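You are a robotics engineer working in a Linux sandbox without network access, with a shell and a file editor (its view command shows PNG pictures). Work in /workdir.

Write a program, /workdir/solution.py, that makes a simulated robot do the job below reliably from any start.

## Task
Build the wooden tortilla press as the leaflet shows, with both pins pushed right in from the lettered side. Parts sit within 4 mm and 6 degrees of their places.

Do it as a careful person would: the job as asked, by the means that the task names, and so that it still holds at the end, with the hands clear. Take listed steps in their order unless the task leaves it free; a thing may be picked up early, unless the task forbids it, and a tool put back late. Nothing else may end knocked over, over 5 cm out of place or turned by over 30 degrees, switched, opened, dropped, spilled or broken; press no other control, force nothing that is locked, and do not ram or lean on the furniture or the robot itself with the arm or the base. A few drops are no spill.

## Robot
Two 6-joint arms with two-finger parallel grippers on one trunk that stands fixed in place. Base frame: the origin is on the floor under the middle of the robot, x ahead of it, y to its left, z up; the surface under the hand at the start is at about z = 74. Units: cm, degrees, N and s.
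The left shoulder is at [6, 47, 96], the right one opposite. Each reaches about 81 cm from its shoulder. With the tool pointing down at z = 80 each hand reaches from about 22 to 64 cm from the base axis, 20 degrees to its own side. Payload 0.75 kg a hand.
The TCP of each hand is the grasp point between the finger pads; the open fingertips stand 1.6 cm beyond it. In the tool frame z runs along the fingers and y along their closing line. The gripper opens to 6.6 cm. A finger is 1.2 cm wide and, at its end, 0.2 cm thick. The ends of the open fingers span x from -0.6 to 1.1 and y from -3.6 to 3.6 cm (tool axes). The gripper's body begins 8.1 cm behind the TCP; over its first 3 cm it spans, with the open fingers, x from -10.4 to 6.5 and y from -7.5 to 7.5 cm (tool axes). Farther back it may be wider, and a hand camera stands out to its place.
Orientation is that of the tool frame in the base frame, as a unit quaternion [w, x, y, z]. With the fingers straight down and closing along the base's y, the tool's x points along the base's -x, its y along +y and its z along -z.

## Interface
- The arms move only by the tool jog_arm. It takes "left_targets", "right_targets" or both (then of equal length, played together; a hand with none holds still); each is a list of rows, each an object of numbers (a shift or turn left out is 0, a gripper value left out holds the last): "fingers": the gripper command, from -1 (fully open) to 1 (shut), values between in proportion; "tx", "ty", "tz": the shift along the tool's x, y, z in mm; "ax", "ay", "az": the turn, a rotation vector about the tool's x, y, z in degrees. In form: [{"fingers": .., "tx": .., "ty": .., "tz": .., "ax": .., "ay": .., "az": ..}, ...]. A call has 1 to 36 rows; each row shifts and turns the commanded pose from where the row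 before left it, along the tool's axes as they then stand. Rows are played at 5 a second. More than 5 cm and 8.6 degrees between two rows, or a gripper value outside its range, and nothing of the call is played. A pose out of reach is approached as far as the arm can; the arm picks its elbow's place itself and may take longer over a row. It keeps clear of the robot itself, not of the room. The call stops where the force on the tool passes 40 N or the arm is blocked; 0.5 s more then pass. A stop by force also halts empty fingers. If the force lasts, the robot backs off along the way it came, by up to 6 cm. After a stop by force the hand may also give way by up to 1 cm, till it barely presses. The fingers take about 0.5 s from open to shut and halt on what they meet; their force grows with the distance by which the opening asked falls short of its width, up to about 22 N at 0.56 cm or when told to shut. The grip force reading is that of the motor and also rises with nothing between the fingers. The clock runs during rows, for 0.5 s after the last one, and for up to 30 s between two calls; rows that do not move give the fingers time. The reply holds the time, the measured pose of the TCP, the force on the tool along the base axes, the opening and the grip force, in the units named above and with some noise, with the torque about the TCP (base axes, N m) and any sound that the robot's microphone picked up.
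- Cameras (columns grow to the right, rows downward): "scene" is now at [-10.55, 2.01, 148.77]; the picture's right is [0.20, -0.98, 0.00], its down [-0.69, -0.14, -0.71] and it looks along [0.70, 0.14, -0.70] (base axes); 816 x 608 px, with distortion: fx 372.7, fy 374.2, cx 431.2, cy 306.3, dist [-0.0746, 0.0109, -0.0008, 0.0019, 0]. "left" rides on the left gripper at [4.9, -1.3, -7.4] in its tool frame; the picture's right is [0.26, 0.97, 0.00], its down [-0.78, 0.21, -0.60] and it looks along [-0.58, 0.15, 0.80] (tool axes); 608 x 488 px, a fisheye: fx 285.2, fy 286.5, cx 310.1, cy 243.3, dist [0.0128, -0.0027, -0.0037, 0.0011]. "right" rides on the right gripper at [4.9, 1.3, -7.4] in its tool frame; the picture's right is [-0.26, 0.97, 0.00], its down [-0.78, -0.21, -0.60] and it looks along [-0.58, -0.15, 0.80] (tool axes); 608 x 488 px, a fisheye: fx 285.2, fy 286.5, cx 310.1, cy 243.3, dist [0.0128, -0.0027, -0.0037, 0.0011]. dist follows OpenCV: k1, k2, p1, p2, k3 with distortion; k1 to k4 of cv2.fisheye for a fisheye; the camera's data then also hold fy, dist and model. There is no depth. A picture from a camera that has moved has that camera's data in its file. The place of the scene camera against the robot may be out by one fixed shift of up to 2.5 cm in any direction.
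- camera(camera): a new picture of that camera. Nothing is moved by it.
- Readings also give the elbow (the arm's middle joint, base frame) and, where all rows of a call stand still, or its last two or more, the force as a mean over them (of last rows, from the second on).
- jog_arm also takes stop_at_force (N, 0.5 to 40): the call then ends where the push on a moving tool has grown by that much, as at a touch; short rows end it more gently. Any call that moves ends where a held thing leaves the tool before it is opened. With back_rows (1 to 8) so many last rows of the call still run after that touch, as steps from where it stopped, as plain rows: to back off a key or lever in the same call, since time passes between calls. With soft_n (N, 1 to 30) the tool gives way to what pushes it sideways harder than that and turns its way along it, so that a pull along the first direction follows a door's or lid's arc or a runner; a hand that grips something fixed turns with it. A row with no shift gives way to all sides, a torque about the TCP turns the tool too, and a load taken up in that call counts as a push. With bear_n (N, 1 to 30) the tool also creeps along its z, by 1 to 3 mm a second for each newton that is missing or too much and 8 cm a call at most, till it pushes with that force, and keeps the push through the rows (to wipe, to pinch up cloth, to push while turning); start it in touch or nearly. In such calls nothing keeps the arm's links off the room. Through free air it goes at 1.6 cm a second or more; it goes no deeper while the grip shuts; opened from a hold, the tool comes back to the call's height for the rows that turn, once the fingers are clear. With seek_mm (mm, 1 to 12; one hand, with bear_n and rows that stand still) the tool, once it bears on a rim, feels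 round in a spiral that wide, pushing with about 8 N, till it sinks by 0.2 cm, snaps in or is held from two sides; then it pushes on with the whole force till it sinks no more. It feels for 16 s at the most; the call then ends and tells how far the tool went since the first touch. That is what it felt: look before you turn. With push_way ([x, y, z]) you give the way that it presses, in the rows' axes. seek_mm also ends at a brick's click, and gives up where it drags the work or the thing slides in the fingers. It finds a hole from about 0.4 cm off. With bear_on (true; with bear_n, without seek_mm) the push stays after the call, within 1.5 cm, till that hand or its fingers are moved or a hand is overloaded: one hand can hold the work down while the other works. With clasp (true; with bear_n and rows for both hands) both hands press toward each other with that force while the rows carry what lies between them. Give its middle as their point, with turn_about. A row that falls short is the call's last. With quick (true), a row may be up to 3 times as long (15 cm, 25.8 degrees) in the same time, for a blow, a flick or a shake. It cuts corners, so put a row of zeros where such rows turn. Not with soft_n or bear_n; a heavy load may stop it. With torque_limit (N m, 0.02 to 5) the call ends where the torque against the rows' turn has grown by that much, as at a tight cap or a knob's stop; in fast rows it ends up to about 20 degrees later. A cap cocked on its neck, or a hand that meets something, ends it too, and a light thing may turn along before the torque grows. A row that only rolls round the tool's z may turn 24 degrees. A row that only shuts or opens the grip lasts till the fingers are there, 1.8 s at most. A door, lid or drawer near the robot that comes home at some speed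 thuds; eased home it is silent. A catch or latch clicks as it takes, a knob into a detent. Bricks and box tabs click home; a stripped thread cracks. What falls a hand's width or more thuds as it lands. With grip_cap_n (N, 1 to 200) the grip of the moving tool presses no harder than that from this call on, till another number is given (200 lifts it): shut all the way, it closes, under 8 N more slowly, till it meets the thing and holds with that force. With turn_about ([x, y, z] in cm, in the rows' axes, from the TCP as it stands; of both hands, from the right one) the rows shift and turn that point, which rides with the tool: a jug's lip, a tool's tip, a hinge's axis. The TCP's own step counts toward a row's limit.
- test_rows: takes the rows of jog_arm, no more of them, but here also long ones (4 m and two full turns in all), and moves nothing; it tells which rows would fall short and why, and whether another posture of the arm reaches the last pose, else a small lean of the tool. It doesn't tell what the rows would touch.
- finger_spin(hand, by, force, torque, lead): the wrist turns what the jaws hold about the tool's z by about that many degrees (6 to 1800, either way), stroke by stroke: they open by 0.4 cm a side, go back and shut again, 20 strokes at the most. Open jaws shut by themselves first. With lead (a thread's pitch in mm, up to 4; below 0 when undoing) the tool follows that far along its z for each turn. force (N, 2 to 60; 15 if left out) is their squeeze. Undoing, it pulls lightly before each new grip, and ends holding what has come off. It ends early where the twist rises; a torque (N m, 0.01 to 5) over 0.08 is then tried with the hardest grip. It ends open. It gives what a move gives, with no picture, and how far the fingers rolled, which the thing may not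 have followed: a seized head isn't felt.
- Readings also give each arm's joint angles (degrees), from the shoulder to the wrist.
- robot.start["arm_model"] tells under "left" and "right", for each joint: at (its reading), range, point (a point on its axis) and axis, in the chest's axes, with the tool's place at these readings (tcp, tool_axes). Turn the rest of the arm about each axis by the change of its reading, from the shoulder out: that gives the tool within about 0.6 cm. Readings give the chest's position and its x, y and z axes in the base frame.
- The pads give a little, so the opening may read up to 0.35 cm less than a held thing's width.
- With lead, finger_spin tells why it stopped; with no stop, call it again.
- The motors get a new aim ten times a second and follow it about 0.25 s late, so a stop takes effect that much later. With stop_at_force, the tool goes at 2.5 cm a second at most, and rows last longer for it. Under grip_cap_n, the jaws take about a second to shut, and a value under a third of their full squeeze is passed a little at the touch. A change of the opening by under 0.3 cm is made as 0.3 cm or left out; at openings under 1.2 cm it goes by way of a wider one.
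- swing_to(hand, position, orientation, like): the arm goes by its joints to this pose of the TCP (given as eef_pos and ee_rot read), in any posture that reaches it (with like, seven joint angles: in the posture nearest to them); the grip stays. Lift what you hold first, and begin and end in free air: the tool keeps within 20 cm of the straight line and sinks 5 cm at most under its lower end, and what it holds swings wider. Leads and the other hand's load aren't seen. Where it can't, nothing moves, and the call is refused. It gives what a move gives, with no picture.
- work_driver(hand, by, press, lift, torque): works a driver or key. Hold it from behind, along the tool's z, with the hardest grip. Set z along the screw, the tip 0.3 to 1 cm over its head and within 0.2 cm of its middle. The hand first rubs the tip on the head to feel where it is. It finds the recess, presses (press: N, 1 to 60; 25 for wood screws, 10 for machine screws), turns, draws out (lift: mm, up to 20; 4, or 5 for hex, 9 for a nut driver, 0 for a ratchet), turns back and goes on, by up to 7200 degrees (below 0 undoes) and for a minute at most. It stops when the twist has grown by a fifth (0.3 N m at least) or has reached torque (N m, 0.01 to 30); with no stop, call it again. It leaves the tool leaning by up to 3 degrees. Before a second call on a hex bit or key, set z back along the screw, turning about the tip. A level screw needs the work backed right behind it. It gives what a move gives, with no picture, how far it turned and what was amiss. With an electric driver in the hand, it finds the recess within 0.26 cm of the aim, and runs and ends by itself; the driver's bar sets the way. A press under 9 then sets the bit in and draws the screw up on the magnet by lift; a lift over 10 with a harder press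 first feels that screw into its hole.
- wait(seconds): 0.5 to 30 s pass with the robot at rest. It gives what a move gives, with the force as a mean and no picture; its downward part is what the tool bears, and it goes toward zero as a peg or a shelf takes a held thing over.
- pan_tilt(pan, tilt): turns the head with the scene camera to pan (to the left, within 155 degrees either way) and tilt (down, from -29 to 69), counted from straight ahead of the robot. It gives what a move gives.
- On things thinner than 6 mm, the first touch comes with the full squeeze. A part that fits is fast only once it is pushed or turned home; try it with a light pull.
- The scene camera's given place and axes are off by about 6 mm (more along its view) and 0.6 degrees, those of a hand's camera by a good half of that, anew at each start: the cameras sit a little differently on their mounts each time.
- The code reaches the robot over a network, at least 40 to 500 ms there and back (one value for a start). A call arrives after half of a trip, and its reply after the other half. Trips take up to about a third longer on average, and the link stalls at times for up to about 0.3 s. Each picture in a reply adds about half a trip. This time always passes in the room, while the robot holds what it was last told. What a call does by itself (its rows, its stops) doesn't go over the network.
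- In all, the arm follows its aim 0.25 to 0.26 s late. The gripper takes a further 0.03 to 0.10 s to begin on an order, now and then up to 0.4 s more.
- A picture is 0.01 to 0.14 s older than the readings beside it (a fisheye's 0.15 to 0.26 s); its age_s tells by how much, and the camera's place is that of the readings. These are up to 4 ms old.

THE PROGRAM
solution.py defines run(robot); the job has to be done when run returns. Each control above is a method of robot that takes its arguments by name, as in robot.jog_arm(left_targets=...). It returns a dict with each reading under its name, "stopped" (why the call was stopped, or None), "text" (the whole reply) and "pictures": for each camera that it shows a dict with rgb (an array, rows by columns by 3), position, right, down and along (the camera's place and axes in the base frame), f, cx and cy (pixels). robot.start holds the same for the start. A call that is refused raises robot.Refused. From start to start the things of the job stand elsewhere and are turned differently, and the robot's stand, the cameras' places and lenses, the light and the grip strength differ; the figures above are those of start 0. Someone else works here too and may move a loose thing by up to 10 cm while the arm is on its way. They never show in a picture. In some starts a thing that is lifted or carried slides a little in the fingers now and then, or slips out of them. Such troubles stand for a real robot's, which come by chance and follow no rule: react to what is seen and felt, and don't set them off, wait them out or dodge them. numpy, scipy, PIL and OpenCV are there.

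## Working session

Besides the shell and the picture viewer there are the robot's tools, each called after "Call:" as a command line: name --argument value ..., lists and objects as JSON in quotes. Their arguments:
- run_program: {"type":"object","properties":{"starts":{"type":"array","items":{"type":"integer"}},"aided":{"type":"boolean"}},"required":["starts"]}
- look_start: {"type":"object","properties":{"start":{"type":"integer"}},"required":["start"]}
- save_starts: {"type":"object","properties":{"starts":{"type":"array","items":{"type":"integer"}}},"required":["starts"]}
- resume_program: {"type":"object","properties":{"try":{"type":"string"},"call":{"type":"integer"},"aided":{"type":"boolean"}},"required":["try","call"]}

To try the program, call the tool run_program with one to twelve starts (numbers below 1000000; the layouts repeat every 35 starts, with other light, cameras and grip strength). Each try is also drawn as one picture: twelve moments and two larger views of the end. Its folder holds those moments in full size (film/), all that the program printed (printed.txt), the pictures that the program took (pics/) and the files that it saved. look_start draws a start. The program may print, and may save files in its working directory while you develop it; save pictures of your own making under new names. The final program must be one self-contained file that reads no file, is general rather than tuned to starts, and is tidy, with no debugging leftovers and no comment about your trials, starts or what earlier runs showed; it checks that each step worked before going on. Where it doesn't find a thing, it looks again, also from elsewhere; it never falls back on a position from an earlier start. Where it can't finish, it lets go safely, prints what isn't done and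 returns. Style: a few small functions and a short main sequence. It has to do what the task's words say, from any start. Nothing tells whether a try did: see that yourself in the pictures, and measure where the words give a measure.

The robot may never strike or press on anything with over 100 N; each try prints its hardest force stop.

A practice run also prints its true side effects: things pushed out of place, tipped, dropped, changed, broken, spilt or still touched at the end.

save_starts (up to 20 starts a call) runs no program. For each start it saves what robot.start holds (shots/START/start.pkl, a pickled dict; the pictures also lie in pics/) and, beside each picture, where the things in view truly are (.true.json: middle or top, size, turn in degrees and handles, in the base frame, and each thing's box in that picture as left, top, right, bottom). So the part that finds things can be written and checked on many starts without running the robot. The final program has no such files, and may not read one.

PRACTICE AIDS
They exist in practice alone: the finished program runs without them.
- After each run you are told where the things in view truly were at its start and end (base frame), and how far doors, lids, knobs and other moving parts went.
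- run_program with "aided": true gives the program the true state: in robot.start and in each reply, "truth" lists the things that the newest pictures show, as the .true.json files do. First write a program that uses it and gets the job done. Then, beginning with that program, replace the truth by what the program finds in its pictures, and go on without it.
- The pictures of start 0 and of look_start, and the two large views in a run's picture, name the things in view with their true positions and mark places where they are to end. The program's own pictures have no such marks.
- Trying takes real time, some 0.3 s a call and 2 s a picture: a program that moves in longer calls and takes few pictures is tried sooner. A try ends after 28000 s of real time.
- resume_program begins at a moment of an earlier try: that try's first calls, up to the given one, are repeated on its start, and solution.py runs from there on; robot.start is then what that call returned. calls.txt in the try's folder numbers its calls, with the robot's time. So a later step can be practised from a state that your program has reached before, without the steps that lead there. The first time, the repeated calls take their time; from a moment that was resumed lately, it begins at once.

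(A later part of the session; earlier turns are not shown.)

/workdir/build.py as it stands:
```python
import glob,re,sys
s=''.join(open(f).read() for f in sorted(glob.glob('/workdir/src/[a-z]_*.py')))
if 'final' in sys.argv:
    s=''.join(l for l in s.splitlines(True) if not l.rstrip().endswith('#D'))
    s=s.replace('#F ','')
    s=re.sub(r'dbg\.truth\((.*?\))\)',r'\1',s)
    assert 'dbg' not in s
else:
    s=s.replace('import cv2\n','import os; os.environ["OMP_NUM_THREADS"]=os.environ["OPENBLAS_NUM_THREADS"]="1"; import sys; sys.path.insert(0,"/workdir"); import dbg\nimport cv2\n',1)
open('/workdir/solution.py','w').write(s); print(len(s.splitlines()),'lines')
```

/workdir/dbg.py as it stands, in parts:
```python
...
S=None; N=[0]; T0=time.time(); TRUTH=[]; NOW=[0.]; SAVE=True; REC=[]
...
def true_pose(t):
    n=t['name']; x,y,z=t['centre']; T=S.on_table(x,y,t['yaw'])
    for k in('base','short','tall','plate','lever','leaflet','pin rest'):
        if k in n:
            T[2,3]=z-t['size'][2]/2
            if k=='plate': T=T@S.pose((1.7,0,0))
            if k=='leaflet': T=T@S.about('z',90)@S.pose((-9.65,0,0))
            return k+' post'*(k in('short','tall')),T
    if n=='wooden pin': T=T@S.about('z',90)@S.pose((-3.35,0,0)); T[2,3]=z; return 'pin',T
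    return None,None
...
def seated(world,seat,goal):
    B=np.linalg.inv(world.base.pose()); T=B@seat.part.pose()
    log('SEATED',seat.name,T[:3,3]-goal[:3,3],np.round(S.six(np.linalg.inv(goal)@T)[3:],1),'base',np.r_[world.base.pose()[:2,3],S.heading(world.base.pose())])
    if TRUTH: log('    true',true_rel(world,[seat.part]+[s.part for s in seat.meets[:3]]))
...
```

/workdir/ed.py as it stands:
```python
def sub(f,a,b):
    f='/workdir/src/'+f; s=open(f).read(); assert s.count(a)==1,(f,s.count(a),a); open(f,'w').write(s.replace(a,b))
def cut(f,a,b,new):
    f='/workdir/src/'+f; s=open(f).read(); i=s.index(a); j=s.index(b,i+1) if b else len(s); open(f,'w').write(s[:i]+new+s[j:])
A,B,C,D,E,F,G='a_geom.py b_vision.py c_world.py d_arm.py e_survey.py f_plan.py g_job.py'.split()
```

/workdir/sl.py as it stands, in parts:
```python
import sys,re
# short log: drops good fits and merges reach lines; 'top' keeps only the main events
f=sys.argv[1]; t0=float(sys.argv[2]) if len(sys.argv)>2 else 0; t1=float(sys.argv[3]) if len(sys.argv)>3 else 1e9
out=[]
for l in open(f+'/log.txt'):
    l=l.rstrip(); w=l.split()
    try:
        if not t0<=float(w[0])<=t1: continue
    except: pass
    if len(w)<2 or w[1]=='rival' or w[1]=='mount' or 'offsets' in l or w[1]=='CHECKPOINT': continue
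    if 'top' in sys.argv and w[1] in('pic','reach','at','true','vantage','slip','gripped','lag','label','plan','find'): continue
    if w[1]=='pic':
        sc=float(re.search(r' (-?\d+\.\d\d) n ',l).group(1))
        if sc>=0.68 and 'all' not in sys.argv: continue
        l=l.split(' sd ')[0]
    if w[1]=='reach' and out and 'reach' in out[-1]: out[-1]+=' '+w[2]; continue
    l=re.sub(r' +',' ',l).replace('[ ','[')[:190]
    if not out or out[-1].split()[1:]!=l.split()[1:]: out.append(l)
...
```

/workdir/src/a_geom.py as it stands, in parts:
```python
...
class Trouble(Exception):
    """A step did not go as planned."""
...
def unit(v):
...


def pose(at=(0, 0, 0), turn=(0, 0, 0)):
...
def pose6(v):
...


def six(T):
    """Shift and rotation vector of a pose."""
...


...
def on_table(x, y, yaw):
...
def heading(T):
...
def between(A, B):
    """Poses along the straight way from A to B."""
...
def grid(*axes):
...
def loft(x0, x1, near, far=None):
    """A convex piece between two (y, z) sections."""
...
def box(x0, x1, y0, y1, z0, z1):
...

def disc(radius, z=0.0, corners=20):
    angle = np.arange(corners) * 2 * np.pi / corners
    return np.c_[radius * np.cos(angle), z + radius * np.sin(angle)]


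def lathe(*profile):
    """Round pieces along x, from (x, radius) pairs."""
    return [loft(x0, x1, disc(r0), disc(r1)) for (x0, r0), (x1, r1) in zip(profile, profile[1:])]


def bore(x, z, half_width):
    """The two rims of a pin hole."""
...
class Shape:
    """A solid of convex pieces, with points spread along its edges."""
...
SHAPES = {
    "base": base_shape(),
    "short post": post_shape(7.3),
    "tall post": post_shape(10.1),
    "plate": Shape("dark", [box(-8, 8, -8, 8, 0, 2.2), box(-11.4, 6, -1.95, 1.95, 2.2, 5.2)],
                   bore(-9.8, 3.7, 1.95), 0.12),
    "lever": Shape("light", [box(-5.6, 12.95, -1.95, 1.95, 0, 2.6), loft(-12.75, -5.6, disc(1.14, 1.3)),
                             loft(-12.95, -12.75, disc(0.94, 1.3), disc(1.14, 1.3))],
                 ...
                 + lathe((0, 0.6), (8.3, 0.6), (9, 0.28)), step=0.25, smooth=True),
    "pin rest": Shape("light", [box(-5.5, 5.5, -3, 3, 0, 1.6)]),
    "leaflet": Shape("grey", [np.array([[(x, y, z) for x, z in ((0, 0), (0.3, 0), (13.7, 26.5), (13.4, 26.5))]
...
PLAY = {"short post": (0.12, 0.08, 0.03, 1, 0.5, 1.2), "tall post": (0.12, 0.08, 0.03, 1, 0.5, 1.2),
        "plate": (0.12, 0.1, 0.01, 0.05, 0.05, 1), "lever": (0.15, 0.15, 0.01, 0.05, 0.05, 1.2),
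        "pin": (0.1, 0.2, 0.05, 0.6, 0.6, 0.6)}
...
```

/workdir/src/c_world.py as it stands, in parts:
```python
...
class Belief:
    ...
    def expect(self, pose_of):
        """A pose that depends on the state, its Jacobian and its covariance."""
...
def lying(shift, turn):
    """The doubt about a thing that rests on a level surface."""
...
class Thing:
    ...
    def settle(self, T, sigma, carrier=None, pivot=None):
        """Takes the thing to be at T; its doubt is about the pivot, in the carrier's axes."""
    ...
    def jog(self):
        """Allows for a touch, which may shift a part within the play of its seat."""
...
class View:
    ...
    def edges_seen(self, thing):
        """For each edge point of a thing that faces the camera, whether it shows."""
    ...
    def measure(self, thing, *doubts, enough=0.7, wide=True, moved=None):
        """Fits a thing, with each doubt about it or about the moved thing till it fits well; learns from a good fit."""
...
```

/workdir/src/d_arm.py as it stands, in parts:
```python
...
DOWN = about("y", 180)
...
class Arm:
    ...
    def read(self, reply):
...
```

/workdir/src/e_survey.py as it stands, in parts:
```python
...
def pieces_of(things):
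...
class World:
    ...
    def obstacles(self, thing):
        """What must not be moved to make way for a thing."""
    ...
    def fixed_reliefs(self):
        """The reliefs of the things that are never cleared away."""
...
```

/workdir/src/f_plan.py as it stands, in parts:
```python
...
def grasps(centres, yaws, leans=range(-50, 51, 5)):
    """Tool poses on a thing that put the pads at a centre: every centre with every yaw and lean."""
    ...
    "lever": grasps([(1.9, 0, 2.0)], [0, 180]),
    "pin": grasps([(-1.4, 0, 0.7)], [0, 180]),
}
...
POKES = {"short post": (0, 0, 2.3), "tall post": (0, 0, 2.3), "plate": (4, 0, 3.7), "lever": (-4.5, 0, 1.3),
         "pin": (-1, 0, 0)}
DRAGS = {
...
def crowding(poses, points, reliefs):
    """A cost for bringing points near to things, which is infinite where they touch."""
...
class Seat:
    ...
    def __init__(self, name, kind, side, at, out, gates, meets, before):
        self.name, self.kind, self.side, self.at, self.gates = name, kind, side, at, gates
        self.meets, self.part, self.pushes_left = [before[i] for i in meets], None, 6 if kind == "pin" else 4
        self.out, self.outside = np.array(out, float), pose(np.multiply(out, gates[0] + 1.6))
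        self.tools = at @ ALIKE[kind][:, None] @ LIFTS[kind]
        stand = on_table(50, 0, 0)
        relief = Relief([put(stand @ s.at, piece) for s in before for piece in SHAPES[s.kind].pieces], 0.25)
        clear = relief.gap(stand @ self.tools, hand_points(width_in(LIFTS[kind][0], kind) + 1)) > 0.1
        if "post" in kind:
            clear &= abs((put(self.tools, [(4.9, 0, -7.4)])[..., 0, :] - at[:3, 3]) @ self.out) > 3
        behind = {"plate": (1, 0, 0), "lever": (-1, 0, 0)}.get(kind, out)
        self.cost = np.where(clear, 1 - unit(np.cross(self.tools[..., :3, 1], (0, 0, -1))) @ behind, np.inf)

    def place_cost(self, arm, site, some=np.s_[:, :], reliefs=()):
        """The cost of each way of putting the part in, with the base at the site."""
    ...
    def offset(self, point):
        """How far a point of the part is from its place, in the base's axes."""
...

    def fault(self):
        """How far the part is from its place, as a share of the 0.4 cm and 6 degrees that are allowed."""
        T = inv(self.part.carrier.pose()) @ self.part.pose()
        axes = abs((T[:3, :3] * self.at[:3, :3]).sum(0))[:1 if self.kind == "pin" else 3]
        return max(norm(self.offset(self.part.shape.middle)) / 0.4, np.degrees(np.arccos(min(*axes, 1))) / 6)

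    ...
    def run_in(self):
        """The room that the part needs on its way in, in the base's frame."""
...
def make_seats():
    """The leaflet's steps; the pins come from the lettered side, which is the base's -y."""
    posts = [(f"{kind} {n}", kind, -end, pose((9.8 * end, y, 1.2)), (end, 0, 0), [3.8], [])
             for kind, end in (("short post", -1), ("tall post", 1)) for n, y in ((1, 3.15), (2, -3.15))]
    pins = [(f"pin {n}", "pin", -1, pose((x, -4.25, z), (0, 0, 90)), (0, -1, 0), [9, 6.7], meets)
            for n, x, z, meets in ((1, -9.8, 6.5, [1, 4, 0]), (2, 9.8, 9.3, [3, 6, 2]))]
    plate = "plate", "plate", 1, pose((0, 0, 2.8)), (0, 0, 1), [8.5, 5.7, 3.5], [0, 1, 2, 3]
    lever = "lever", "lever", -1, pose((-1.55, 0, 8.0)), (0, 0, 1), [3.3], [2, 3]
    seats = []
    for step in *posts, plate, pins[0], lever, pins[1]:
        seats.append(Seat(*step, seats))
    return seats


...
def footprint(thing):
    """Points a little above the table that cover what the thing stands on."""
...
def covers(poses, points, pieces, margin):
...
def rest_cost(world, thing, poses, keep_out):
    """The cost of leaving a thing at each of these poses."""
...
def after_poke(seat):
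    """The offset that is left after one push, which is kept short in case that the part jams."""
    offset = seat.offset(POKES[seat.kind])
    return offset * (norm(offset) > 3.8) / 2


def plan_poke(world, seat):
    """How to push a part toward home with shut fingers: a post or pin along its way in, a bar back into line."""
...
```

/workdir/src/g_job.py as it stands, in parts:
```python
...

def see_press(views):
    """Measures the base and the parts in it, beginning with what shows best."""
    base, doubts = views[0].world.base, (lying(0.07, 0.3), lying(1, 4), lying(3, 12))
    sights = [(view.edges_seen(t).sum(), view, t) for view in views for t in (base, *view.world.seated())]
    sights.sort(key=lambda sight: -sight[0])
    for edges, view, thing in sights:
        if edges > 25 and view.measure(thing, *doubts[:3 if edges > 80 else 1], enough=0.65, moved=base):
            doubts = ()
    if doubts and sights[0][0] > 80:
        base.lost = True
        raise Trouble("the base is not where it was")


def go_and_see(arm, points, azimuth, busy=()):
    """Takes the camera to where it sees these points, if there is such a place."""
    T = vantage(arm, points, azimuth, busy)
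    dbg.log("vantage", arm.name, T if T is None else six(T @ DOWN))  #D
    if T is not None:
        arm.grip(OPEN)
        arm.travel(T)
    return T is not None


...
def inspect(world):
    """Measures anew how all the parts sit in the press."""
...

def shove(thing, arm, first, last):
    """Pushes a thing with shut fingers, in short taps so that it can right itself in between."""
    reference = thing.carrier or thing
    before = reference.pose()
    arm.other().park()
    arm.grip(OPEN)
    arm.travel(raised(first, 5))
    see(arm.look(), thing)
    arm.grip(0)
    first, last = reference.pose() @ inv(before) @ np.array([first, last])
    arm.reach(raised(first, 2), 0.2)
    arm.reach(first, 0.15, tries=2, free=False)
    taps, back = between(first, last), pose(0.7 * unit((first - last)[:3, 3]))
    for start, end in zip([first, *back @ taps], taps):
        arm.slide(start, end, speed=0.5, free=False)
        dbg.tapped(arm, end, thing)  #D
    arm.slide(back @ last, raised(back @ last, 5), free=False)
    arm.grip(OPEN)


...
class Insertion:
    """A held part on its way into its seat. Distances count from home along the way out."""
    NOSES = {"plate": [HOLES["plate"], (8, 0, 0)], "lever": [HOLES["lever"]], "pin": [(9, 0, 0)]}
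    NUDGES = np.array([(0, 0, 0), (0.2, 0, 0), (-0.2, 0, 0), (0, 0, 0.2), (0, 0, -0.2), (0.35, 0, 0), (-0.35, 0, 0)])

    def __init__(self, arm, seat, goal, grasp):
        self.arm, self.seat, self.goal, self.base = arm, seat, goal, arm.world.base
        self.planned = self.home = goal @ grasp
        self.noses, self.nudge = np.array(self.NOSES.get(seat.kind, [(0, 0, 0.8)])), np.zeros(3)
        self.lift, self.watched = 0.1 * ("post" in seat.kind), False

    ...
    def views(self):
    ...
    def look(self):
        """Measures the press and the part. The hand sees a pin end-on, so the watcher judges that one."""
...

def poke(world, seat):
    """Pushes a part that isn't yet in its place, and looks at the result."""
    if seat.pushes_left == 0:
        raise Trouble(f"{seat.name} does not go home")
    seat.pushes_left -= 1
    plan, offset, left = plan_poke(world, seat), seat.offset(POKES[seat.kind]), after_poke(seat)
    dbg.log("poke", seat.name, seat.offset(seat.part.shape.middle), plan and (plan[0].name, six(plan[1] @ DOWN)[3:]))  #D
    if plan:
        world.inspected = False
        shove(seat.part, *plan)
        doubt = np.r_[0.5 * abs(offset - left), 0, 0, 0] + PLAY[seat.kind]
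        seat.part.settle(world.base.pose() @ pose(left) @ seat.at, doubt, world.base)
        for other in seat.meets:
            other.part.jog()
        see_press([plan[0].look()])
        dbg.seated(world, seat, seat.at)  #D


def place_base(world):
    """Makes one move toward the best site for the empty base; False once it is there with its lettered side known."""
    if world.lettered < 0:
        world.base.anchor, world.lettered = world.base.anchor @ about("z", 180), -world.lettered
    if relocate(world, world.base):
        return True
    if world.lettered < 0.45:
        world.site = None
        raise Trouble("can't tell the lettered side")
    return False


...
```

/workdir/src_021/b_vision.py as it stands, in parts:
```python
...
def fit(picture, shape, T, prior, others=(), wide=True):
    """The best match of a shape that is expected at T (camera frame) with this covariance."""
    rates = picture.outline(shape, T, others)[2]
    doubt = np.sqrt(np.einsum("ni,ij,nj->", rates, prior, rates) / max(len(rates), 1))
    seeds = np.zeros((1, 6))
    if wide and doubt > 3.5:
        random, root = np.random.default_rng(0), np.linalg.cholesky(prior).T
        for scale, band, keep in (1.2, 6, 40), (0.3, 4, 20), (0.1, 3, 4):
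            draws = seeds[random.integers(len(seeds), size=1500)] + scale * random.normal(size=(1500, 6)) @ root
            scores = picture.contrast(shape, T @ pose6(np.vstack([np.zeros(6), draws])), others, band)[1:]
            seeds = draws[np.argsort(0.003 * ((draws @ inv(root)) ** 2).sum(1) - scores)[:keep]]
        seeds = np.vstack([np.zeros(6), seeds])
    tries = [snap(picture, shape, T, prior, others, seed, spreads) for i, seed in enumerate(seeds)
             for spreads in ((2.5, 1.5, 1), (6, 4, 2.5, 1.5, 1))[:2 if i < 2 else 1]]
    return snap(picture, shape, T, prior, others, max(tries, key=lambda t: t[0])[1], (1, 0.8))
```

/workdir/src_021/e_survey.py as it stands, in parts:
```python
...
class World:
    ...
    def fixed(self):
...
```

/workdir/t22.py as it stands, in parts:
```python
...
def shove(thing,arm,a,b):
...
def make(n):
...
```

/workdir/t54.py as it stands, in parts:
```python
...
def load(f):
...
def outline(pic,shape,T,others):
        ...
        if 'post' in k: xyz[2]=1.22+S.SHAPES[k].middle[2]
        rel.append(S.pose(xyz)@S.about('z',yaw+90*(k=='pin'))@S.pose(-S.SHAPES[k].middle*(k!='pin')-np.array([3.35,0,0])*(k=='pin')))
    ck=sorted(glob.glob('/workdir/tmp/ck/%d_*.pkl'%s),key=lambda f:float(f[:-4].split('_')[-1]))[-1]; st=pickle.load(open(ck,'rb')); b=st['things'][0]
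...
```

```bash
cd /workdir && python3 - <<'EOF'
import json,glob
d=json.load(open(glob.glob('shots/0/pics/*scene.true.json')[0]))
for t in d['things']: print(t['name'],t['size'])
from ed import *
sub(A,'''def lathe(*profile):
    """Round pieces along x, from (x, radius) pairs."""
    return [loft(x0, x1, disc(r0), disc(r1)) for''','''def lathe(z, *profile):
    """Round pieces along x at height z, from (x, radius) pairs."""
    return [loft(x0, x1, disc(r0, z), disc(r1, z)) for''')
cut(A,'    "lever": Shape(','    "pin rest": Shape(','''    "lever": Shape("light", [box(-5.55, 12.95, -1.95, 1.95, 0, 2.6)]
                   + lathe(1.3, (-12.95, 1), (-12.6, 1.25), (-7.2, 1.05), (-5.55, 1.2)), bore(11.35, 1.3, 1.95), 0.03),
    "pin": Shape("dark", lathe(0, (-2, 0.85), (-1.75, 1.09), (0, 1.09)) + lathe(0, (0, 0.6), (8.6, 0.6), (9.3, 0.28)),
                 step=0.25, smooth=True),
''')
sub(A,'def disc(radius, z=0.0, corners=20):','def disc(radius, z, corners=20):')
sub(F,'grasps([(-1.4, 0, 0.7)]','grasps([(-1.1, 0, 0.7)]')
sub(F,'"pin": (-1, 0, 0)}','"pin": (-0.7, 0, 0)}')
sub(F,'(0, -1, 0), [9, 6.7], meets','(0, -1, 0), [9.3, 7], meets')
sub(G,'"pin": [(9, 0, 0)]}','"pin": [(9.3, 0, 0)]}')
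sub(B,'''        seeds = np.vstack([np.zeros(6), seeds])
''','''        spans, axes = np.linalg.eigh(prior[:3, :3])
        line = np.outer(np.linspace(-2, 2, 10), np.r_[axes[:, 2], 0, 0, 0]) * np.sqrt(spans[2])
        seeds = np.vstack([np.zeros(6), seeds, line[:10 * (spans[2] > 5 * spans[1])]])
''')
s=open('dbg.py').read().replace('S.pose((-3.35,0,0))','S.pose((-3.65,0,0))'); open('dbg.py','w').write(s)
EOF
sed -i 's/np.array(\[3.35,0,0\])/np.array([3.65,0,0])/' t54.py; python3 build.py; python3 t54.py | tail -4; python3 t55.py lever pin | cut -c1-110
cat > t56.py <<'EOF'
from t50 import *
for s in (60,61,65,67,69):
  for f in sorted(glob.glob('runs/022_start%d/d/*.pkl'%s)):
    d=pickle.load(open(f,'rb'))
    if d['kind']!='pin' or d['score']>0.7 or np.linalg.eigvalsh(d['prior'][:3,:3])[2]<0.4: continue
    d,p,o=load(f); T=d['T']@S.pose((-.3,0,0))
    sc,e,c=S.fit(p,S.SHAPES['pin'],T,d['prior'],o)
    print(f[9:],'old %.2f'%d['score'],d['error'][:3],'new %.2f'%sc,e,len(p.outline(S.SHAPES['pin'],T@S.pose6(e),o)[0]),np.sqrt(np.diag(d['prior'])))
EOF
python3 t56.py
```

```text
wooden press base [24.0, 17.0, 2.8]
short wooden post [3.2, 3.2, 7.3]
short wooden post [3.2, 3.2, 7.3]
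tall wooden post [3.2, 3.2, 10.1]
tall wooden post [3.2, 3.2, 10.1]
wooden press plate [19.4, 16.0, 5.2]
wooden press lever [25.9, 3.9, 2.6]
wooden pin [2.2, 2.2, 11.3]
wooden pin [2.2, 2.2, 11.3]
pin rest [11.0, 6.0, 2.1]
1755 lines
mean shift
 [[-0.01 -0.02  0.02  0.03  0.02  0.    0.05  0.02]
 [ 0.05  0.03 -0.    0.03  0.05  0.06  0.07  0.08]
 [-0.01 -0.    0.02  0.01  0.02  0.03  0.04  0.02]]
lever      handle                   along  C n= 931 pics=36 found 0.91  res +0.002 cm  +0.02 px
lever      handle                   ring   C n=  85 pics=12 found 0.94  res +0.047 cm  +0.73 px
lever      slant/rim                       i n= 144 pics=14 found 0.89  res +0.038 cm  +0.60 px
lever      x=* y=-2.0 z=0.0                C n= 535 pics=23 found 0.94  res -0.025 cm  -0.32 px
lever      x=* y=-2.0 z=2.6                i n=1109 pics=26 found 0.92  res +0.006 cm  +0.09 px
lever      x=* y=-2.0 z=2.6                C n= 527 pics=10 found 0.91  res +0.014 cm  +0.17 px
lever      x=* y=2.0 z=2.6                 i n= 425 pics=10 found 0.95  res +0.004 cm  +0.05 px
lever      x=* y=2.0 z=2.6                 C n=1205 pics=26 found 0.94  res -0.013 cm  -0.16 px
lever      x=-5.6 y=* z=2.6                i n= 154 pics=14 found 0.94  res +0.010 cm  +0.16 px
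lever      x=-5.6 y=* z=2.6                C n= 240 pics=22 found 0.74  res +0.030 cm  +0.30 px
lever      x=-5.6 y=-2.0 z=*               i n=  63 pics= 9 found 0.95  res -0.008 cm  -0.14 px
lever      x=-5.6 y=-2.0 z=*               C n= 138 pics=20 found 0.88  res -0.055 cm  -0.61 px
lever      x=13.0 y=* z=0.0                C n=  56 pics= 6 found 0.95  res -0.020 cm  -0.33 px
lever      x=13.0 y=* z=2.6                i n=  98 pics= 9 found 0.89  res +0.030 cm  +0.59 px
lever      x=13.0 y=* z=2.6                C n= 107 pics=13 found 0.88  res +0.040 cm  +0.39 px
pin        x=-0.5                   along  C n= 134 pics=32 found 0.95  res -0.019 cm  -0.27 px
pin        x=-1.0                   along  C n= 161 pics=36 found 0.94  res -0.019 cm  -0.26 px
pin        x=-1.5                   along  C n= 179 pics=36 found 0.94  res -0.011 cm  -0.15 px
pin        x=-1.8                   ring   i n=  81 pics=32 found 0.93  res +0.016 cm  +0.21 px
pin        x=-1.8                   ring   C n= 480 pics=34 found 0.93  res -0.012 cm  -0.17 px
pin        x=-2.0                   along  C n=  96 pics=36 found 0.93  res -0.005 cm  -0.06 px
pin        x=-2.0                   ring   i n=  55 pics=19 found 0.92  res +0.008 cm  +0.12 px
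pin        x=-2.0                   ring   C n= 247 pics=35 found 0.92  res -0.022 cm  -0.28 px
pin        x=0.0                    along  C n=  49 pics=25 found 0.94  res -0.015 cm  -0.23 px
pin        x=4.0                    along  C n=  90 pics=11 found 0.94  res +0.016 cm  +0.18 px
pin        x=9.3                    ring   i n=  57 pics= 4 found 0.95  res -0.005 cm  -0.07 px
pin        x=9.3                    ring   C n= 125 pics= 7 found 0.94  res -0.029 cm  -0.31 px
start60/d/160_5.pkl old 0.57 [-0.34 -0.43  0.46] new 0.79 [-1.28  0.1  -0.14 -0.   -0.1   0.69] 48 [2.08 0.18 0.21 0.62 0.63 0.62]
start61/d/144_6.pkl old 0.60 [ 0.   -0.4   0.17] new 0.89 [-1.88  0.1  -0.09 -0.01 -0.03  0.04] 51 [1.87 0.14 0.19 0.62 0.63 0.62]
start65/d/129_5.pkl old 0.54 [0.08 0.01 0.  ] new 0.78 [-1.71 -0.34 -0.15  0.1  -0.28  2.45] 73 [1.67 0.16 0.17 0.63 0.63 0.63]
start65/d/131_4.pkl old 0.56 [1.13 0.18 0.21] new 0.81 [-1.69 -0.38 -0.06  0.04 -0.16  2.65] 73 [1.67 0.16 0.16 0.62 0.62 0.62]
start65/d/132_6.pkl old 0.64 [-1.97  0.33  0.13] new 0.69 [-3.48 -0.16 -0.22 -0.02 -0.12  1.56] 66 [1.67 0.16 0.16 0.63 0.63 0.62]
start65/d/138_7.pkl old 0.52 [-0.88 -0.33 -0.4 ] new 0.76 [-3.63  0.   -0.18 -0.04 -0.85  0.93] 67 [1.67 0.15 0.16 0.62 0.62 0.63]
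start65/d/140_6.pkl old 0.62 [-0.44 -0.34 -0.35] new 0.73 [-3.07  0.03 -0.12 -0.05 -0.55  0.57] 63 [1.67 0.15 0.16 0.61 0.62 0.62]
start65/d/142_6.pkl old 0.59 [-0.32 -0.27 -0.39] new 0.75 [-3.45  0.07 -0.16 -0.06 -0.52  0.57] 67 [1.67 0.15 0.16 0.61 0.61 0.62]
start65/d/178_5.pkl old 0.64 [-1.07  0.08 -0.15] new 0.94 [-1.55  0.1  -0.07 -0.05  0.05 -0.57] 72 [1.57 0.13 0.14 0.64 0.66 0.63]
start65/d/180_8.pkl old 0.51 [ 0.41  0.06 -0.08] new 0.91 [-1.64  0.09 -0.08 -0.02  0.01 -0.23] 66 [1.57 0.12 0.13 0.62 0.63 0.62]
start67/d/142_5.pkl old 0.63 [-0.73  0.1   0.27] new 0.78 [-1.91  0.02 -0.2  -0.02 -0.35  0.67] 74 [1.62 0.12 0.15 0.63 0.63 0.63]
start67/d/144_4.pkl old 0.65 [-0.31  0.01 -0.06] new 0.83 [-1.89 -0.01 -0.21  0.06 -0.24  1.08] 74 [1.62 0.11 0.15 0.62 0.62 0.62]
start69/d/136_4.pkl old 0.53 [-0.22 -0.18 -0.01] new 0.75 [-1.23 -0.22  0.02  0.06 -0.1   1.93] 70 [1.71 0.15 0.18 0.62 0.63 0.62]
start69/d/138_4.pkl old 0.50 [-0.63 -0.24 -0.05] new 0.64 [-1.38 -0.26  0.08  0.02 -0.03  2.08] 72 [1.71 0.15 0.18 0.62 0.62 0.62]
start69/d/139_9.pkl old 0.48 [ 0.57 -0.19  0.05] new 0.49 [ 0.57 -0.18  0.05  0.16 -0.04  0.46] 38 [1.72 0.23 0.19 0.69 0.68 0.85]
start69/d/148_7.pkl old 0.58 [1.65 0.17 0.35] new 0.91 [-4.12 -0.03 -0.26  0.01 -1.2   0.97] 70 [1.71 0.15 0.18 0.62 0.62 0.62]
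start69/d/150_6.pkl old 0.43 [-0.89  0.18  0.32] new 0.91 [-4.12 -0.02 -0.24  0.01 -1.2   0.96] 70 [1.71 0.15 0.18 0.61 0.62 0.62]
start69/d/152_7.pkl old 0.44 [ 0.49 -0.24 -0.46] new 0.92 [-4.12 -0.01 -0.24  0.01 -1.16  0.92] 70 [1.71 0.15 0.18 0.61 0.61 0.62]
start69/d/166_5.pkl old 0.67 [ 0.35  0.17 -0.06] new 0.67 [ 0.34  0.17 -0.05  0.03 -0.06 -0.14] 35 [1.06 0.16 0.1  0.62 0.63 0.62]
```

```bash
cd /workdir && python3 - <<'EOF'
from ed import *
cut(G,'def see_press(views):','def go_and_see','''def see_press(views):
    """Measures the base and the parts in it, beginning with what shows best; gives those that it saw."""
    base, doubts, seen = views[0].world.base, (lying(0.07, 0.3), lying(1, 4), lying(3, 12)), []
    sights = [(view.edges_seen(t).sum(), view, t) for view in views for t in (base, *view.world.seated())]
    sights.sort(key=lambda sight: -sight[0])
    for edges, view, thing in sights:
        if edges > 25 and view.measure(thing, *doubts[:3 if edges > 80 else 1], enough=0.65, moved=base):
            doubts, seen = (), seen + [thing]
    if doubts and sights[0][0] > 80:
        base.lost = True
        raise Trouble("the base is not where it was")
    return seen


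''')
sub(G,'''def shove(thing, arm, first, last):
    """Pushes a thing with shut fingers, in short taps so that it can right itself in between."""''','''def shove(thing, arm, first, last, rise=0.0):
    """Pushes a thing with shut fingers, in short rising taps so that it can right itself in between."""''')
sub(G,'pose(0.7 * unit((first - last)[:3, 3]))','pose(0.7 * unit((first - last)[:3, 3]) - (0, 0, rise))')
cut(G,'def poke(world, seat):','def place_base','''def poke(world, seat):
    """Pushes a part that isn't yet in its place, and sees how far it went. A pin's drooping head is lifted along."""
    if seat.pushes_left == 0:
        raise Trouble(f"{seat.name} does not go home")
    seat.pushes_left -= 1
    plan, before, after = plan_poke(world, seat), seat.offset(POKES[seat.kind]), after_poke(seat)
    dbg.log("poke", seat.name, seat.offset(seat.part.shape.middle), plan and (plan[0].name, six(plan[1] @ DOWN)[3:]))  #D
    if not plan:
        return
    world.inspected = False
    shove(seat.part, *plan, rise=0.085 * norm(before) * (seat.kind == "pin"))
    for other in seat.meets:
        other.part.jog()
    seat.expect(0.35 * before + 0.65 * after, 0.35 * abs(before - after))
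    if seat.part not in see_press([plan[0].look()]):
        seat.expect(before, 0.55 * abs(before - after))
        inspect(world)
    dbg.seated(world, seat, seat.at)  #D


''')
sub(F,'''    def fault(self):''','''    def expect(self, offset, doubt):
        """Takes the part to be so far from its place; the farther out it is, the more play it has."""
        base, play = self.part.carrier, np.multiply(PLAY[self.kind], 1 + min(norm(offset), 3))
        self.part.settle(base.pose() @ pose(offset) @ self.at, play + np.r_[doubt, 0, 0, 0], base)

    def fault(self):''')
sub(F,'''    offset = seat.offset(POKES[seat.kind])
    return offset * (norm(offset) > 3.8) / 2''','''    ahead = seat.offset(POKES[seat.kind]) @ seat.out
    return seat.out * ahead / 2 * (ahead > 3.8)''')
sub(F,'6 if kind == "pin" else 4','8 if kind == "pin" else 4')
EOF
python3 build.py; cat t22.py; cat t51.py; python3 sl.py runs/022_start63 | grep -v -E "reach|vantage" | cut -c1-160 | tail -22
```

```text
1763 lines
# offline planner test: vision always succeeds, things follow the plan
import solution as S, dbg, lib0, numpy as np, os, time, sys, t16
from multiprocessing import Pool
dbg.S=S; OUT=[]; CS=[]
class F(t16.Fake):
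    def camera(s,camera): return dict(truth=s.tr,pictures=s.start['pictures'])
    def pan_tilt(s,**k): pass
def drag(arm,thing,grasp,route): thing.settle(route[-1],np.zeros(6)); OUT.append('D:%s/%s(%.0f,%.0f,%.0f)'%(thing.kind[:2],arm.name[0],*route[-1][:2,3],S.heading(route[-1])))
def pick(arm,thing,grasp): arm.load=thing; arm.g=grasp
def set_down(arm,spot): OUT.append('H:%s/%s'%(arm.load.kind[0],arm.name[0])); arm.load.settle(spot,np.zeros(6)); arm.load=None
def shove(thing,arm,a,b):
    T=thing.pose(); p=(np.linalg.inv(T)@a@S.pose((.4,0,1.58)))[:3,3]; d=T[:3,:3].T@(b-a)[:3,3]; dy=np.sign(d[1])*max(abs(d[1])-1,0); c=7.5**2
    k=dy/(c+p[0]**2); thing.settle(S.pose(-0.4*(b-a)[:3,3])@T@S.pose((0,k*c,0),(0,0,np.degrees(k*p[0]))),np.zeros(6)); OUT.append('R:'+thing.kind); return np.zeros(3)
def run(ins):
    arm,seat=ins.arm,ins.seat; th=arm.load; w=arm.world; c=S.choose(w,th,seat)[0]; q=arm.q
    T=ins.target(seat.gates[0]+1.6); arm.q=arm.joints(T@arm.g); th.settle(T,np.zeros(6),arm); note=''
    if seat.meets:
        ins.call_watcher(); note+='' if ins.watched else ' NOWATCH'
    arm.q=q; th.settle(w.base.pose()@ins.goal,np.zeros(6),w.base); seat.part=th; arm.load=None
    for off in ([seat.out*0.5,seat.out*5.7][:1+(seat.kind=="pin")] if seat.kind not in S.DRAGS else [(0,.3,0),(0,-.3,0)]):
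        th.settle(w.base.pose()@S.pose(off)@ins.goal,np.zeros(6),w.base)
        if not S.plan_poke(w,seat): note+=" NOPOKE"
    th.settle(w.base.pose()@ins.goal,np.zeros(6),w.base)
    CS.append('%.1f%s%s'%(c,arm.name[0],note))
def gb(w): w.site=w.base.pose(); w.lettered=1
S.drag,S.pick,S.set_down,S.shove,S.Insertion.run,S.get_bearings=drag,pick,set_down,shove,run,gb
S.survey=S.withdraw=lambda w:0; S.inspect=lambda w:setattr(w,"inspected",True); S.see=lambda *a:0
S.go_and_see=lambda arm,*a:S.vantage(arm,*a) is not None
def make(n):
    os.chdir('/workdir'); f=F(n); os.chdir('tmp'); open('log.txt','w'); w=S.World(f); v=w.look(0); dbg.SAVE=False; dbg.seed(w,dict(truth=f.tr),S.lying); w.things[1].lost and w.things[1].settle(S.on_table(73,0,0),np.zeros(6))
    for a in w.arms: a.q=a.joints(S.pose((30,55*a.side,105))@S.DOWN)
    return w
def one(n):
    t=time.time(); w=make(n); OUT.clear(); CS.clear()
    if any(t.lost for t in w.things): return '%d missing %s'%(n,[t.kind for t in w.things if t.lost])
    try:
        for i in range(40):
            if not S.next_step(w): break
    except S.Trouble as e: OUT.append('TROUBLE '+str(e))
    return ' '.join(map(str,[n,*w.table.ravel(),'%.0fs'%(time.time()-t),*OUT,'|',*CS]))
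if __name__=='__main__':
    with Pool(2) as p:
        for o in p.imap(one,list(map(int,sys.argv[1:]))): print(o,flush=True)
import t22, solution as S, numpy as np, sys
np.set_printoptions(precision=1,suppress=True,linewidth=200)
w=t22.make(int(sys.argv[1]))
print([(t.kind,np.round(t.pose()[:2,3]),round(float(S.heading(t.pose())))) for t in w.things if t.kind in('pin rest','pin','leaflet')],w.table)
xs=np.arange(34,49,1.); ys=np.arange(-4,11,2.)
for yaw in -105,-90,-75,-60:
    P=S.on_table(*S.grid(xs,ys).T,yaw)
    print(yaw); print(S.rest_cost(w,w.base,P,[]).reshape(len(xs),-1).T)
 9.6 find lever 0.94 next 0.58 at [60.1 -20.4 75.3] up 1.0 yaw -89 err [-1.77 0.13 -0. -0.58]
 9.6 find tall post 0.96 next 0.94 at [43.1 -19.5 79. ] up 1.0 yaw 129 err [-1.41 -0.07 0.05 -0.14]
 9.6 find short post 0.95 next 0.83 at [42.1 34.4 77.7] up 1.0 yaw -51 err [-1.07 -0.09 0.05 -2.87]
 9.6 find pin 0.91 next 0.68 at [34.5 -8.5 76.2] up 1.0 yaw -15 err [-1.18 -0.23 -0. -0.52]
 9.6 find tall post 0.94 next 0.81 at [53.2 -1.6 79. ] up 1.0 yaw 156 err [-1.46 -0.29 0.05 -0.31]
 9.6 find short post 0.91 next 0.69 at [30.8 52.5 77.6] up 1.0 yaw 53 err [-0.95 -0.12 0.05 1.27]
 9.6 find pin 0.92 next 0.59 at [36.1 -2.4 76.2] up 1.0 yaw -15 err [-1.21 -0.28 -0. -0.68]
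 29.4 label -1 1.51 0.62
 55.4 lag right [0.18 -0.59 1.31 -0.16 -0.33 0.3 ] F [-6.2 -12.4 1. ] q [63. 61. 41. -24. 50. 44.]
 55.4 label -1 1.52 0.52
 59.7 label -1 1.17 0.32
 70.6 label -1 1.78 0.57
 70.6 TROUBLE there is no good place for the base
 70.6 label -1 1.80 0.58
 70.6 TROUBLE there is no good place for the base
 70.6 label -1 1.80 0.58
 70.6 TROUBLE there is no good place for the base
 70.6 label -1 1.79 0.58
 70.6 TROUBLE there is no good place for the base
 70.6 label -1 1.79 0.58
 70.6 TROUBLE there is no good place for the base
 70.6 real s 170.39
```

View /workdir/runs/022_start63/pics/000_scene.png

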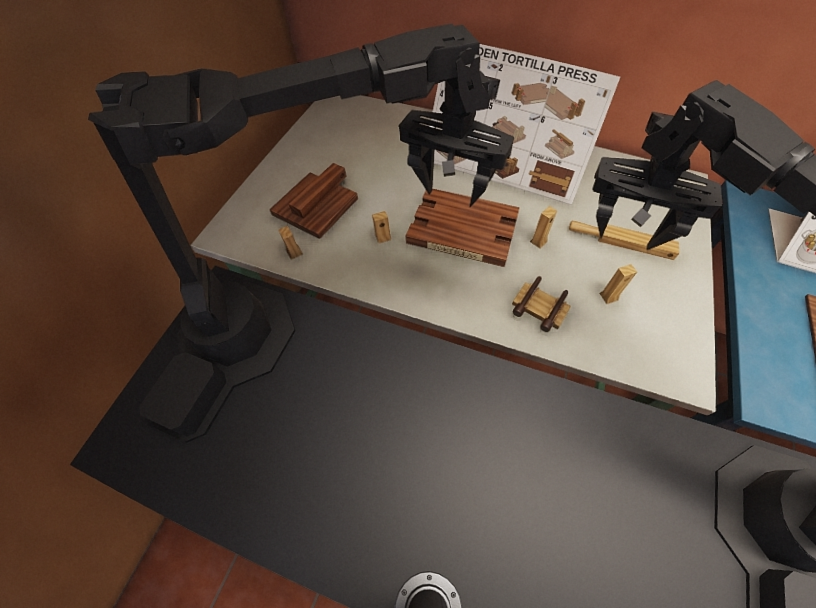

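```bash
cd /workdir && cat > t57.py <<'EOF'
import t22, solution as S, numpy as np, sys, pickle, glob
np.set_printoptions(precision=1,suppress=True,linewidth=220)
n=int(sys.argv[1]); w=t22.make(n%35)
if len(sys.argv)>2:
    st=pickle.load(open('/workdir/tmp/ck/%d_%s.pkl'%(n,sys.argv[2]),'rb')); obj=w.things+w.arms
    for o,d in zip(obj,st['things']+st['arms']): o.__dict__.update(d)
    for t,c in zip(w.things,st['carriers']): t.carrier=None if c is None else obj[c]
    for s,p in zip(w.seats,st['parts']): s.part=None if p is None else obj[p]
    w.belief.x,w.belief.P=st['x'],st['P']; w.__dict__.update(st['world'])
if __name__=='__main__':
  print([(t.kind,np.round(t.pose()[:2,3]),round(float(S.heading(t.pose())))) for t in w.things if t.kind in('base','pin rest','pin','leaflet')],w.table)
  xs=np.arange(32,60,2.); ys=np.arange(-10,25,2.); print(xs)
  yaws=np.arange(-150,-29,15)
  P=S.on_table(*S.grid(xs,ys,yaws).T); c=S.rest_cost(w,w.base,P,[]).reshape(len(xs),len(ys),-1); 
  for j,y in enumerate(ys): print('%3d'%y,' '.join('%4.1f/%-4d'%(c[i,j].min(),yaws[c[i,j].argmin()]) if np.isfinite(c[i,j].min()) else '   -     ' for i in range(len(xs))))
EOF
ls tmp/ck | grep "^63_"; python3 t57.py 63; python3 t57.py 63 70.6
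```

```text
63_70.6.pkl
63_9.6.pkl
[('base', array([52., 17.]), -87), ('leaflet', array([72., 14.]), -4), ('pin rest', array([37., -6.]), 76), ('pin', array([33., -8.]), -14), ('pin', array([34., -2.]), -14)] [[ 26 -42]
 [110  81]]
[32. 34. 36. 38. 40. 42. 44. 46. 48. 50. 52. 54. 56. 58.]
-10    -         -         -         -         -         -         -         -         -         -         -         -         -         -     
 -8    -         -         -         -         -         -         -         -         -         -         -         -         -         -     
 -6    -         -         -         -         -         -         -         -         -         -         -         -         -         -     
 -4    -         -         -         -         -         -         -         -         -         -         -         -         -         -     
 -2    -         -         -         -         -         -         -         -         -         -         -         -         -         -     
  0    -         -         -         -         -         -         -         -         -         -         -         -         -         -     
  2    -         -         -         -         -         -         -         -         -         -         -         -         -         -     
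  4    -         -         -         -         -         -         -         -         -         -         -         -         -         -     
  6    -         -         -         -         -         -         -         -         -         -         -         -         -         -     
  8    -         -         -         -         -         -         -         -         -         -         -         -         -         -     
 10    -         -         -         -         -         -         -         -         -         -         -         -         -         -     
 12    -         -         -         -         -         -         -         -         -         -         -         -         -         -     
 14    -         -         -         -         -         -         -         -         -         -         -         -         -         -     
 16    -         -         -         -         -         -         -         -         -         -         -         -         -         -     
 18    -         -         -         -         -         -         -         -         -         -         -         -         -         -     
 20    -         -         -         -         -         -         -         -         -         -         -         -         -         -     
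 22    -         -         -         -         -         -         -         -         -         -         -         -         -         -     
 24    -         -         -         -         -         -         -         -         -         -         -         -         -         -     Traceback (most recent call last):
  File "/workdir/t57.py", line 11, in <module>
    print([(t.kind,np.round(t.pose()[:2,3]),round(float(S.heading(t.pose())))) for t in w.things if t.kind in('base','pin rest','pin','leaflet')],w.table)
                            ~~~~~~^^
  File "/workdir/solution.py", line 435, in pose
    T = self.pivot @ pose6(x[..., self.block]) @ inv(self.pivot) @ self.anchor
        ~~~~~~~~~~~^~~~~~~~~~~~~~~~~~~~~~~~~~~
ValueError: matmul: Input operand 0 does not have enough dimensions (has 0, gufunc core with signature (n?,k),(k,m?)->(n?,m?) requires 1)
```

```bash
cd /workdir && cat > t58.py <<'EOF'
from t57 import *
xs=np.arange(32,54,2.); ys=np.arange(-2,21,2.); fixed=w.fixed_reliefs()
for yaw in -135,-120,-105,-90,-75,-60:
    P=S.on_table(*S.grid(xs,ys).T,yaw); txt=np.full(len(P),'',object)
    pts,hard=S.footprint(w.base),S.pieces_of(w.obstacles(w.base))
    txt+=np.where(S.covers(P,pts,hard,1),'X','')
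    for i,seat in enumerate(w.seats):
        arm=w.arms[seat.side<0]; usable=(seat.cost<1.5)&(np.arange(seat.cost.shape[1])%21%2==0)
        c=seat.place_cost(arm,P[:,None],usable,fixed[:seat.kind=='pin']).min(1)
        txt+=np.where(np.isfinite(c),np.where(np.isfinite(S.crowding(P,seat.run_in(),fixed)),'','r'),'sStTP1L2'[i])
    print(yaw,' '.join('%-7d'%x for x in xs))
    for y,row in zip(ys,txt.reshape(len(xs),-1).T): print('%3d '%y,' '.join('%-7s'%(t or '.') for t in row))
EOF
python3 t58.py 63
```

```text
-135 32      34      36      38      40      42      44      46      48      50      52     
 -2  Xr12    Xr12    XP12    XsrP12  XsrP12  XsrrP1  XsrrP1  XsSrP1L XsSrP1L XsSrP1L XsSrP1L
  0  Xr12    Xr12    Xr12    XrP12   XsrrP12 XsrrP1  XsrrP1  XsrrP1  XsSrrP1L XsSrP1L XsSrP1L
  2  Xr12    Xrr12   Xr12    Xrr12   XrrP12  XsrrP1  XsrrP1  XsrrP1  XsrrP1L XsSrP1L XsSrP1L
  4  Xrr12   Xrr12   Xr12    Xr12    Xrr12   XrrP1   XsrrP1  XsrrP1  XsrrP1  XsrrP1L XsSrP1L
  6  Xr12    Xr12    Xr12    Xr12    Xr12    Xrr1    XrrP1   XsrrP1  XsrrP1  XsrrP1L sSrP1L 
  8  Xr12    Xrr12   Xr12    Xr12    Xrr12   Xrrr1   Xrr1    XsrrP1  XsrrP1  srrP1   srP1L  
 10  Xrr12   Xrr12   Xrr12   Xrr12   Xr12    Xr12    Xr1     Xrr1    srrP1   srP1    srP1L  
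 12  Xr12    Xr12    X12     Xr12    Xr12    Xr12    Xr1     Xr1     r1      srP1L   sP1L   
 14  Xr12    Xr12    X12     X12     Xr12    r12     r12     r1L2    1L      s1L     sP1L   
 16  Xr12    Xr12    12      12      12      1L2     1L2     1L2     1L2     1L2     s1L2   
 18  Xr12    Xr12    12      1L2     1L2     1L2     1L2     1L2     1L2     1L2     s1L2   
 20  Xr1L2   Xr1L2   1L2     1L2     1L2     1L2     1L2     1L2     1L2     1L2     s1L2   
-120 32      34      36      38      40      42      44      46      48      50      52     
 -2  Xr1L2   X1L2    Xr1L2   XrLr    XrP     XrrP    XsrrP   XsP     XsrP    XsrP1   XsSP1  
  0  Xr1L2   Xr1L2   Xrr1L2  XrrLr   Xrr     XrP     XrP1    XsrP1   XsrP1   XsrP1   XsSrP1 
  2  Xrrr1L2 Xrr1L2  Xrr1L2  Xrrr1L2 Xrr12   Xrr1    XrrP1   XsrP1   XsrP1   XsrP1   XsrP1  
  4  Xrr1L2  Xr1L2   Xr1L2   Xrr1L2  Xrr1L2  Xrr1    Xrr1    XrrP1   XsrP1   XsrP1   XsrP1  
  6  Xrr12   Xr1L2   Xr1L2   Xrr1L2  Xrr1L2  Xrr1L   Xrr1    XrrP1   XsrrP1  XsrP1   XsrP1  
  8  Xrr12   Xrr1L2  Xrr1L2  Xrr1L2  Xrrr1L2 Xrr1L   Xrr1L   Xrr1    XrP1    XsrP1   sP1    
 10  Xrr12   Xr1L2   Xr1L2   Xr1L2   Xrr1L2  Xrr1L   Xrr1L   Xrr1L   rr1L    rP1     srP1L  
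 12  Xr12    Xr1L2   Xr1L2   Xr1L2   Xr1L2   Xrr1L   rr1L    rr1L    rr1L    rrP1L   sP1L   
 14  Xr12    X1L2    Xr1L2   r1L2    r1L2    rr1L    r1L     r1L     1L      1L      P1L    
 16  Xr12    12      r1L2    r1L2    r1L2    1L2     1L      1L      1L      1L      1L     
 18  Xr12    12      1L2     1L2     1L2     1L2     1L      1L      1L      1L      1L     
 20  Xr12    1L2     1L2     1L2     1L2     1L2     1L2     1L      1L      1L      1L     
-105 32      34      36      38      40      42      44      46      48      50      52     
 -2  X12     X12     X12     Xr2     Xr      XrP     XrP     XrP     XP      XsP     XsP1   
  0  Xr12    Xrrr12  Xrr12   Xrr2    Xrr     X       XP      XrP     XrP     XP1     XsP1   
  2  Xrr12   X12     Xr12    Xrr12   Xrr     Xrr     Xr      XP      XrP1    XP1     XsP1   
  4  Xr12    Xr12    Xrr12   Xr12    Xrr     Xrrr    Xrr1    Xrr1    XrP1    XP1     XP1    
  6  Xr12    Xr12    Xrrr12  Xrr12   Xrr1    Xrrr1   Xr1     Xr1     Xr1     XrP1    XP1    
  8  Xrr12   Xrr12   Xr12    Xrr12   Xrr1    Xrr1    Xrr1    Xr1     Xr1     XrP1    XP1L   
 10  Xr12    Xr12    Xrr12   Xrr12   Xrr1    Xrr1    Xrr1    Xr1     r1      1L      P1L    
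 12  Xr12    Xr12    Xr12    Xrr12   rr1     r1      1       r1      r1L     r1L     1L     
 14  Xr12    r12     r12     r12     rr1     rr1     rr1     r1L     1L      1L      1L     
 16  r12     r12     r12     rr12    r1      1       1L      1L      1L      1L      1L     
 18  12      12      12      12      1L      1L      1L      1L      1L      1L      1L     
 20  1L2     12      1L2     1L2     1L      1L      1L      1L      1L      1L      t1L    
-90 32      34      36      38      40      42      44      46      48      50      52     
 -2  Xr12    X12     Xr1r    Xr      X       Xr      XrP     XP      XP      XP      XP     
  0  Xrr12   Xrr12   Xrr1r   Xrr     Xrr     Xrr     Xr      XP      XP      XP      XP     
  2  Xrr12   Xrr12   Xrr1r   Xrr     Xr      Xr      Xr      Xr      XP      XP1     XP1    
  4  Xrr12   Xrrr12  Xrr1r   Xrr1    Xrr     Xr      Xr      Xr      X1      XP1     XP1    
  6  Xrrr12  Xrr12   Xrr1r   Xrr1    Xrr     Xrr     Xrr1    Xrr1    Xr1     X1      XP1L   
  8  Xr12    Xrr12   Xrr1r   Xrr1    Xrrr1   Xrr1    Xr1     Xr1     X1      X1L     X1L    
 10  Xrr12   Xrr12   Xrr1r   Xrr1    Xrr1    Xr1     Xr1     Xr1     X1L     X1L     1L     
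 12  Xr12    Xrr12   Xrr1r   Xr1     Xr1     Xr1     Xr1     1L      1L      1L      1L     
 14  r12     rr12    r1r     rr1     rr1     r1      r1L     r1L     1L      1L      t1L    
 16  r12     rr12    r1r     r1      r1L     1L      1L      1L      1L      t1L     t1L    
 18  12      12      1r      1L      1L      1L      1L      1L      t1L     t1L     t1L    
 20  12      1L2     1L2     1L      1L      1L      1L      t1L     t1L     t1L     tT1L   
-75 32      34      36      38      40      42      44      46      48      50      52     
 -2  Xr12    Xr1     Xr1     X1      Xr      X       X       XP      XP      XP      P      
  0  Xrr12   Xrr1    Xr1     Xr1     Xr      Xr      Xr      Xr      XP      XP      tPL    
  2  Xrrr12  Xrr1    Xrrr1   Xrr1    Xrr     Xrr     X       X       X       XP      tPL    
  4  Xrr12   Xrr1    Xrrr1   Xrr1    Xr      X       X       X       X       Xt1L    tP1L   
  6  Xrr12   Xrr1    Xr1     Xr1     Xr      Xr      Xr      Xr      Xr1L    Xt1L    t1L    
  8  Xrr12   Xrr1    Xrr1    Xrrr1   Xrr     Xrr     Xrr1    Xr1L    Xt1L    t1L     t1L    
 10  Xrr12   Xrr1    Xrr1    Xrr1    Xr1     Xr1     X1L     Xt1L    Xt1L    t1L     t1L    
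 12  Xrr12   Xrr1    Xrr1    Xr1     Xr1     Xr1L    X1L     Xt1L    Xt1L    t1L     tT1L   
 14  rr12    rr1     Xr1     Xr1L    Xr1L    r1L     t1L     t1L     t1L     t1L     tT1L   
 16  r12     r1      r1L     r1L     1L      t1L     t1L     t1L     t1L     tT1L    tT1L   
 18  1L2     1L      1L      1L      t1L     t1L     t1L     t1L     tT1L    tT1L    tT1L   
 20  1L2     1L      1L      t1L     t1L     t1L     t1L     tT1L    tT1L    tT1L    tT1L2  
-60 32      34      36      38      40      42      44      46      48      50      52     
 -2  XrrP1   XrP1    XrP1    XrP1    XP1     X       X       Xt      XtP     XtPL    XtPL   
  0  XrrrP1  XrrP1   XrP1    XrP1    XrP1    X       X       Xt      XtL     XtPL    XtTPL  
  2  XrrrP1  XrrP1   XrrP1   XrP1    Xr1     Xr      Xt      XtL     XtL     XtL     tTPL   
  4  XrrrP1  XrrP1   XrrP1   Xr1     Xr1     X       Xt      XtL     XtL     tTL     tT1L   
  6  XrrrP1  XrrP1   Xrr1    Xr1     Xr1     Xtr     XtL     XtL     XtL     tT1L    tT1L   
  8  XrrrP1  XrrP1   Xr1     Xr1     Xtrr1   XtrL    XtrL    Xt1L    tT1L    tT1L    tT1L   
 10  XrrrP1  XrP1    Xrr1    Xtrr1   Xt1L    XtL     Xt1L    XtT1L   tT1L    tT1L    tT1L2  
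 12  XrrP1   Xr1     Xr1L    Xtr1L   Xt1L    Xt1L    Xt1L    tT1L    tT1L    tT1L    tT1L2  
 14  Xrr1    Xr1L    Xtr1L   Xtr1L   Xt1L    t1L     tT1L    tT1L    tT1L    tT1L2   tT1L2  
 16  Xrr1L   Xt1L    t1L     t1L     t1L     tT1L    tT1L    tT1L    tT1L2   tT1L2   tT1L2  
 18  Xrt1L   t1L     t1L     t1L     tT1L    tT1L    tT1L    tT1L2   tT1L2   tT1L2   tT1L2  
 20  Xrt1L   t1L     t1L     tT1L    tT1L    tT1L    tT1L    tT1L2   tT1L2   tT1L2   tT1L2  
```

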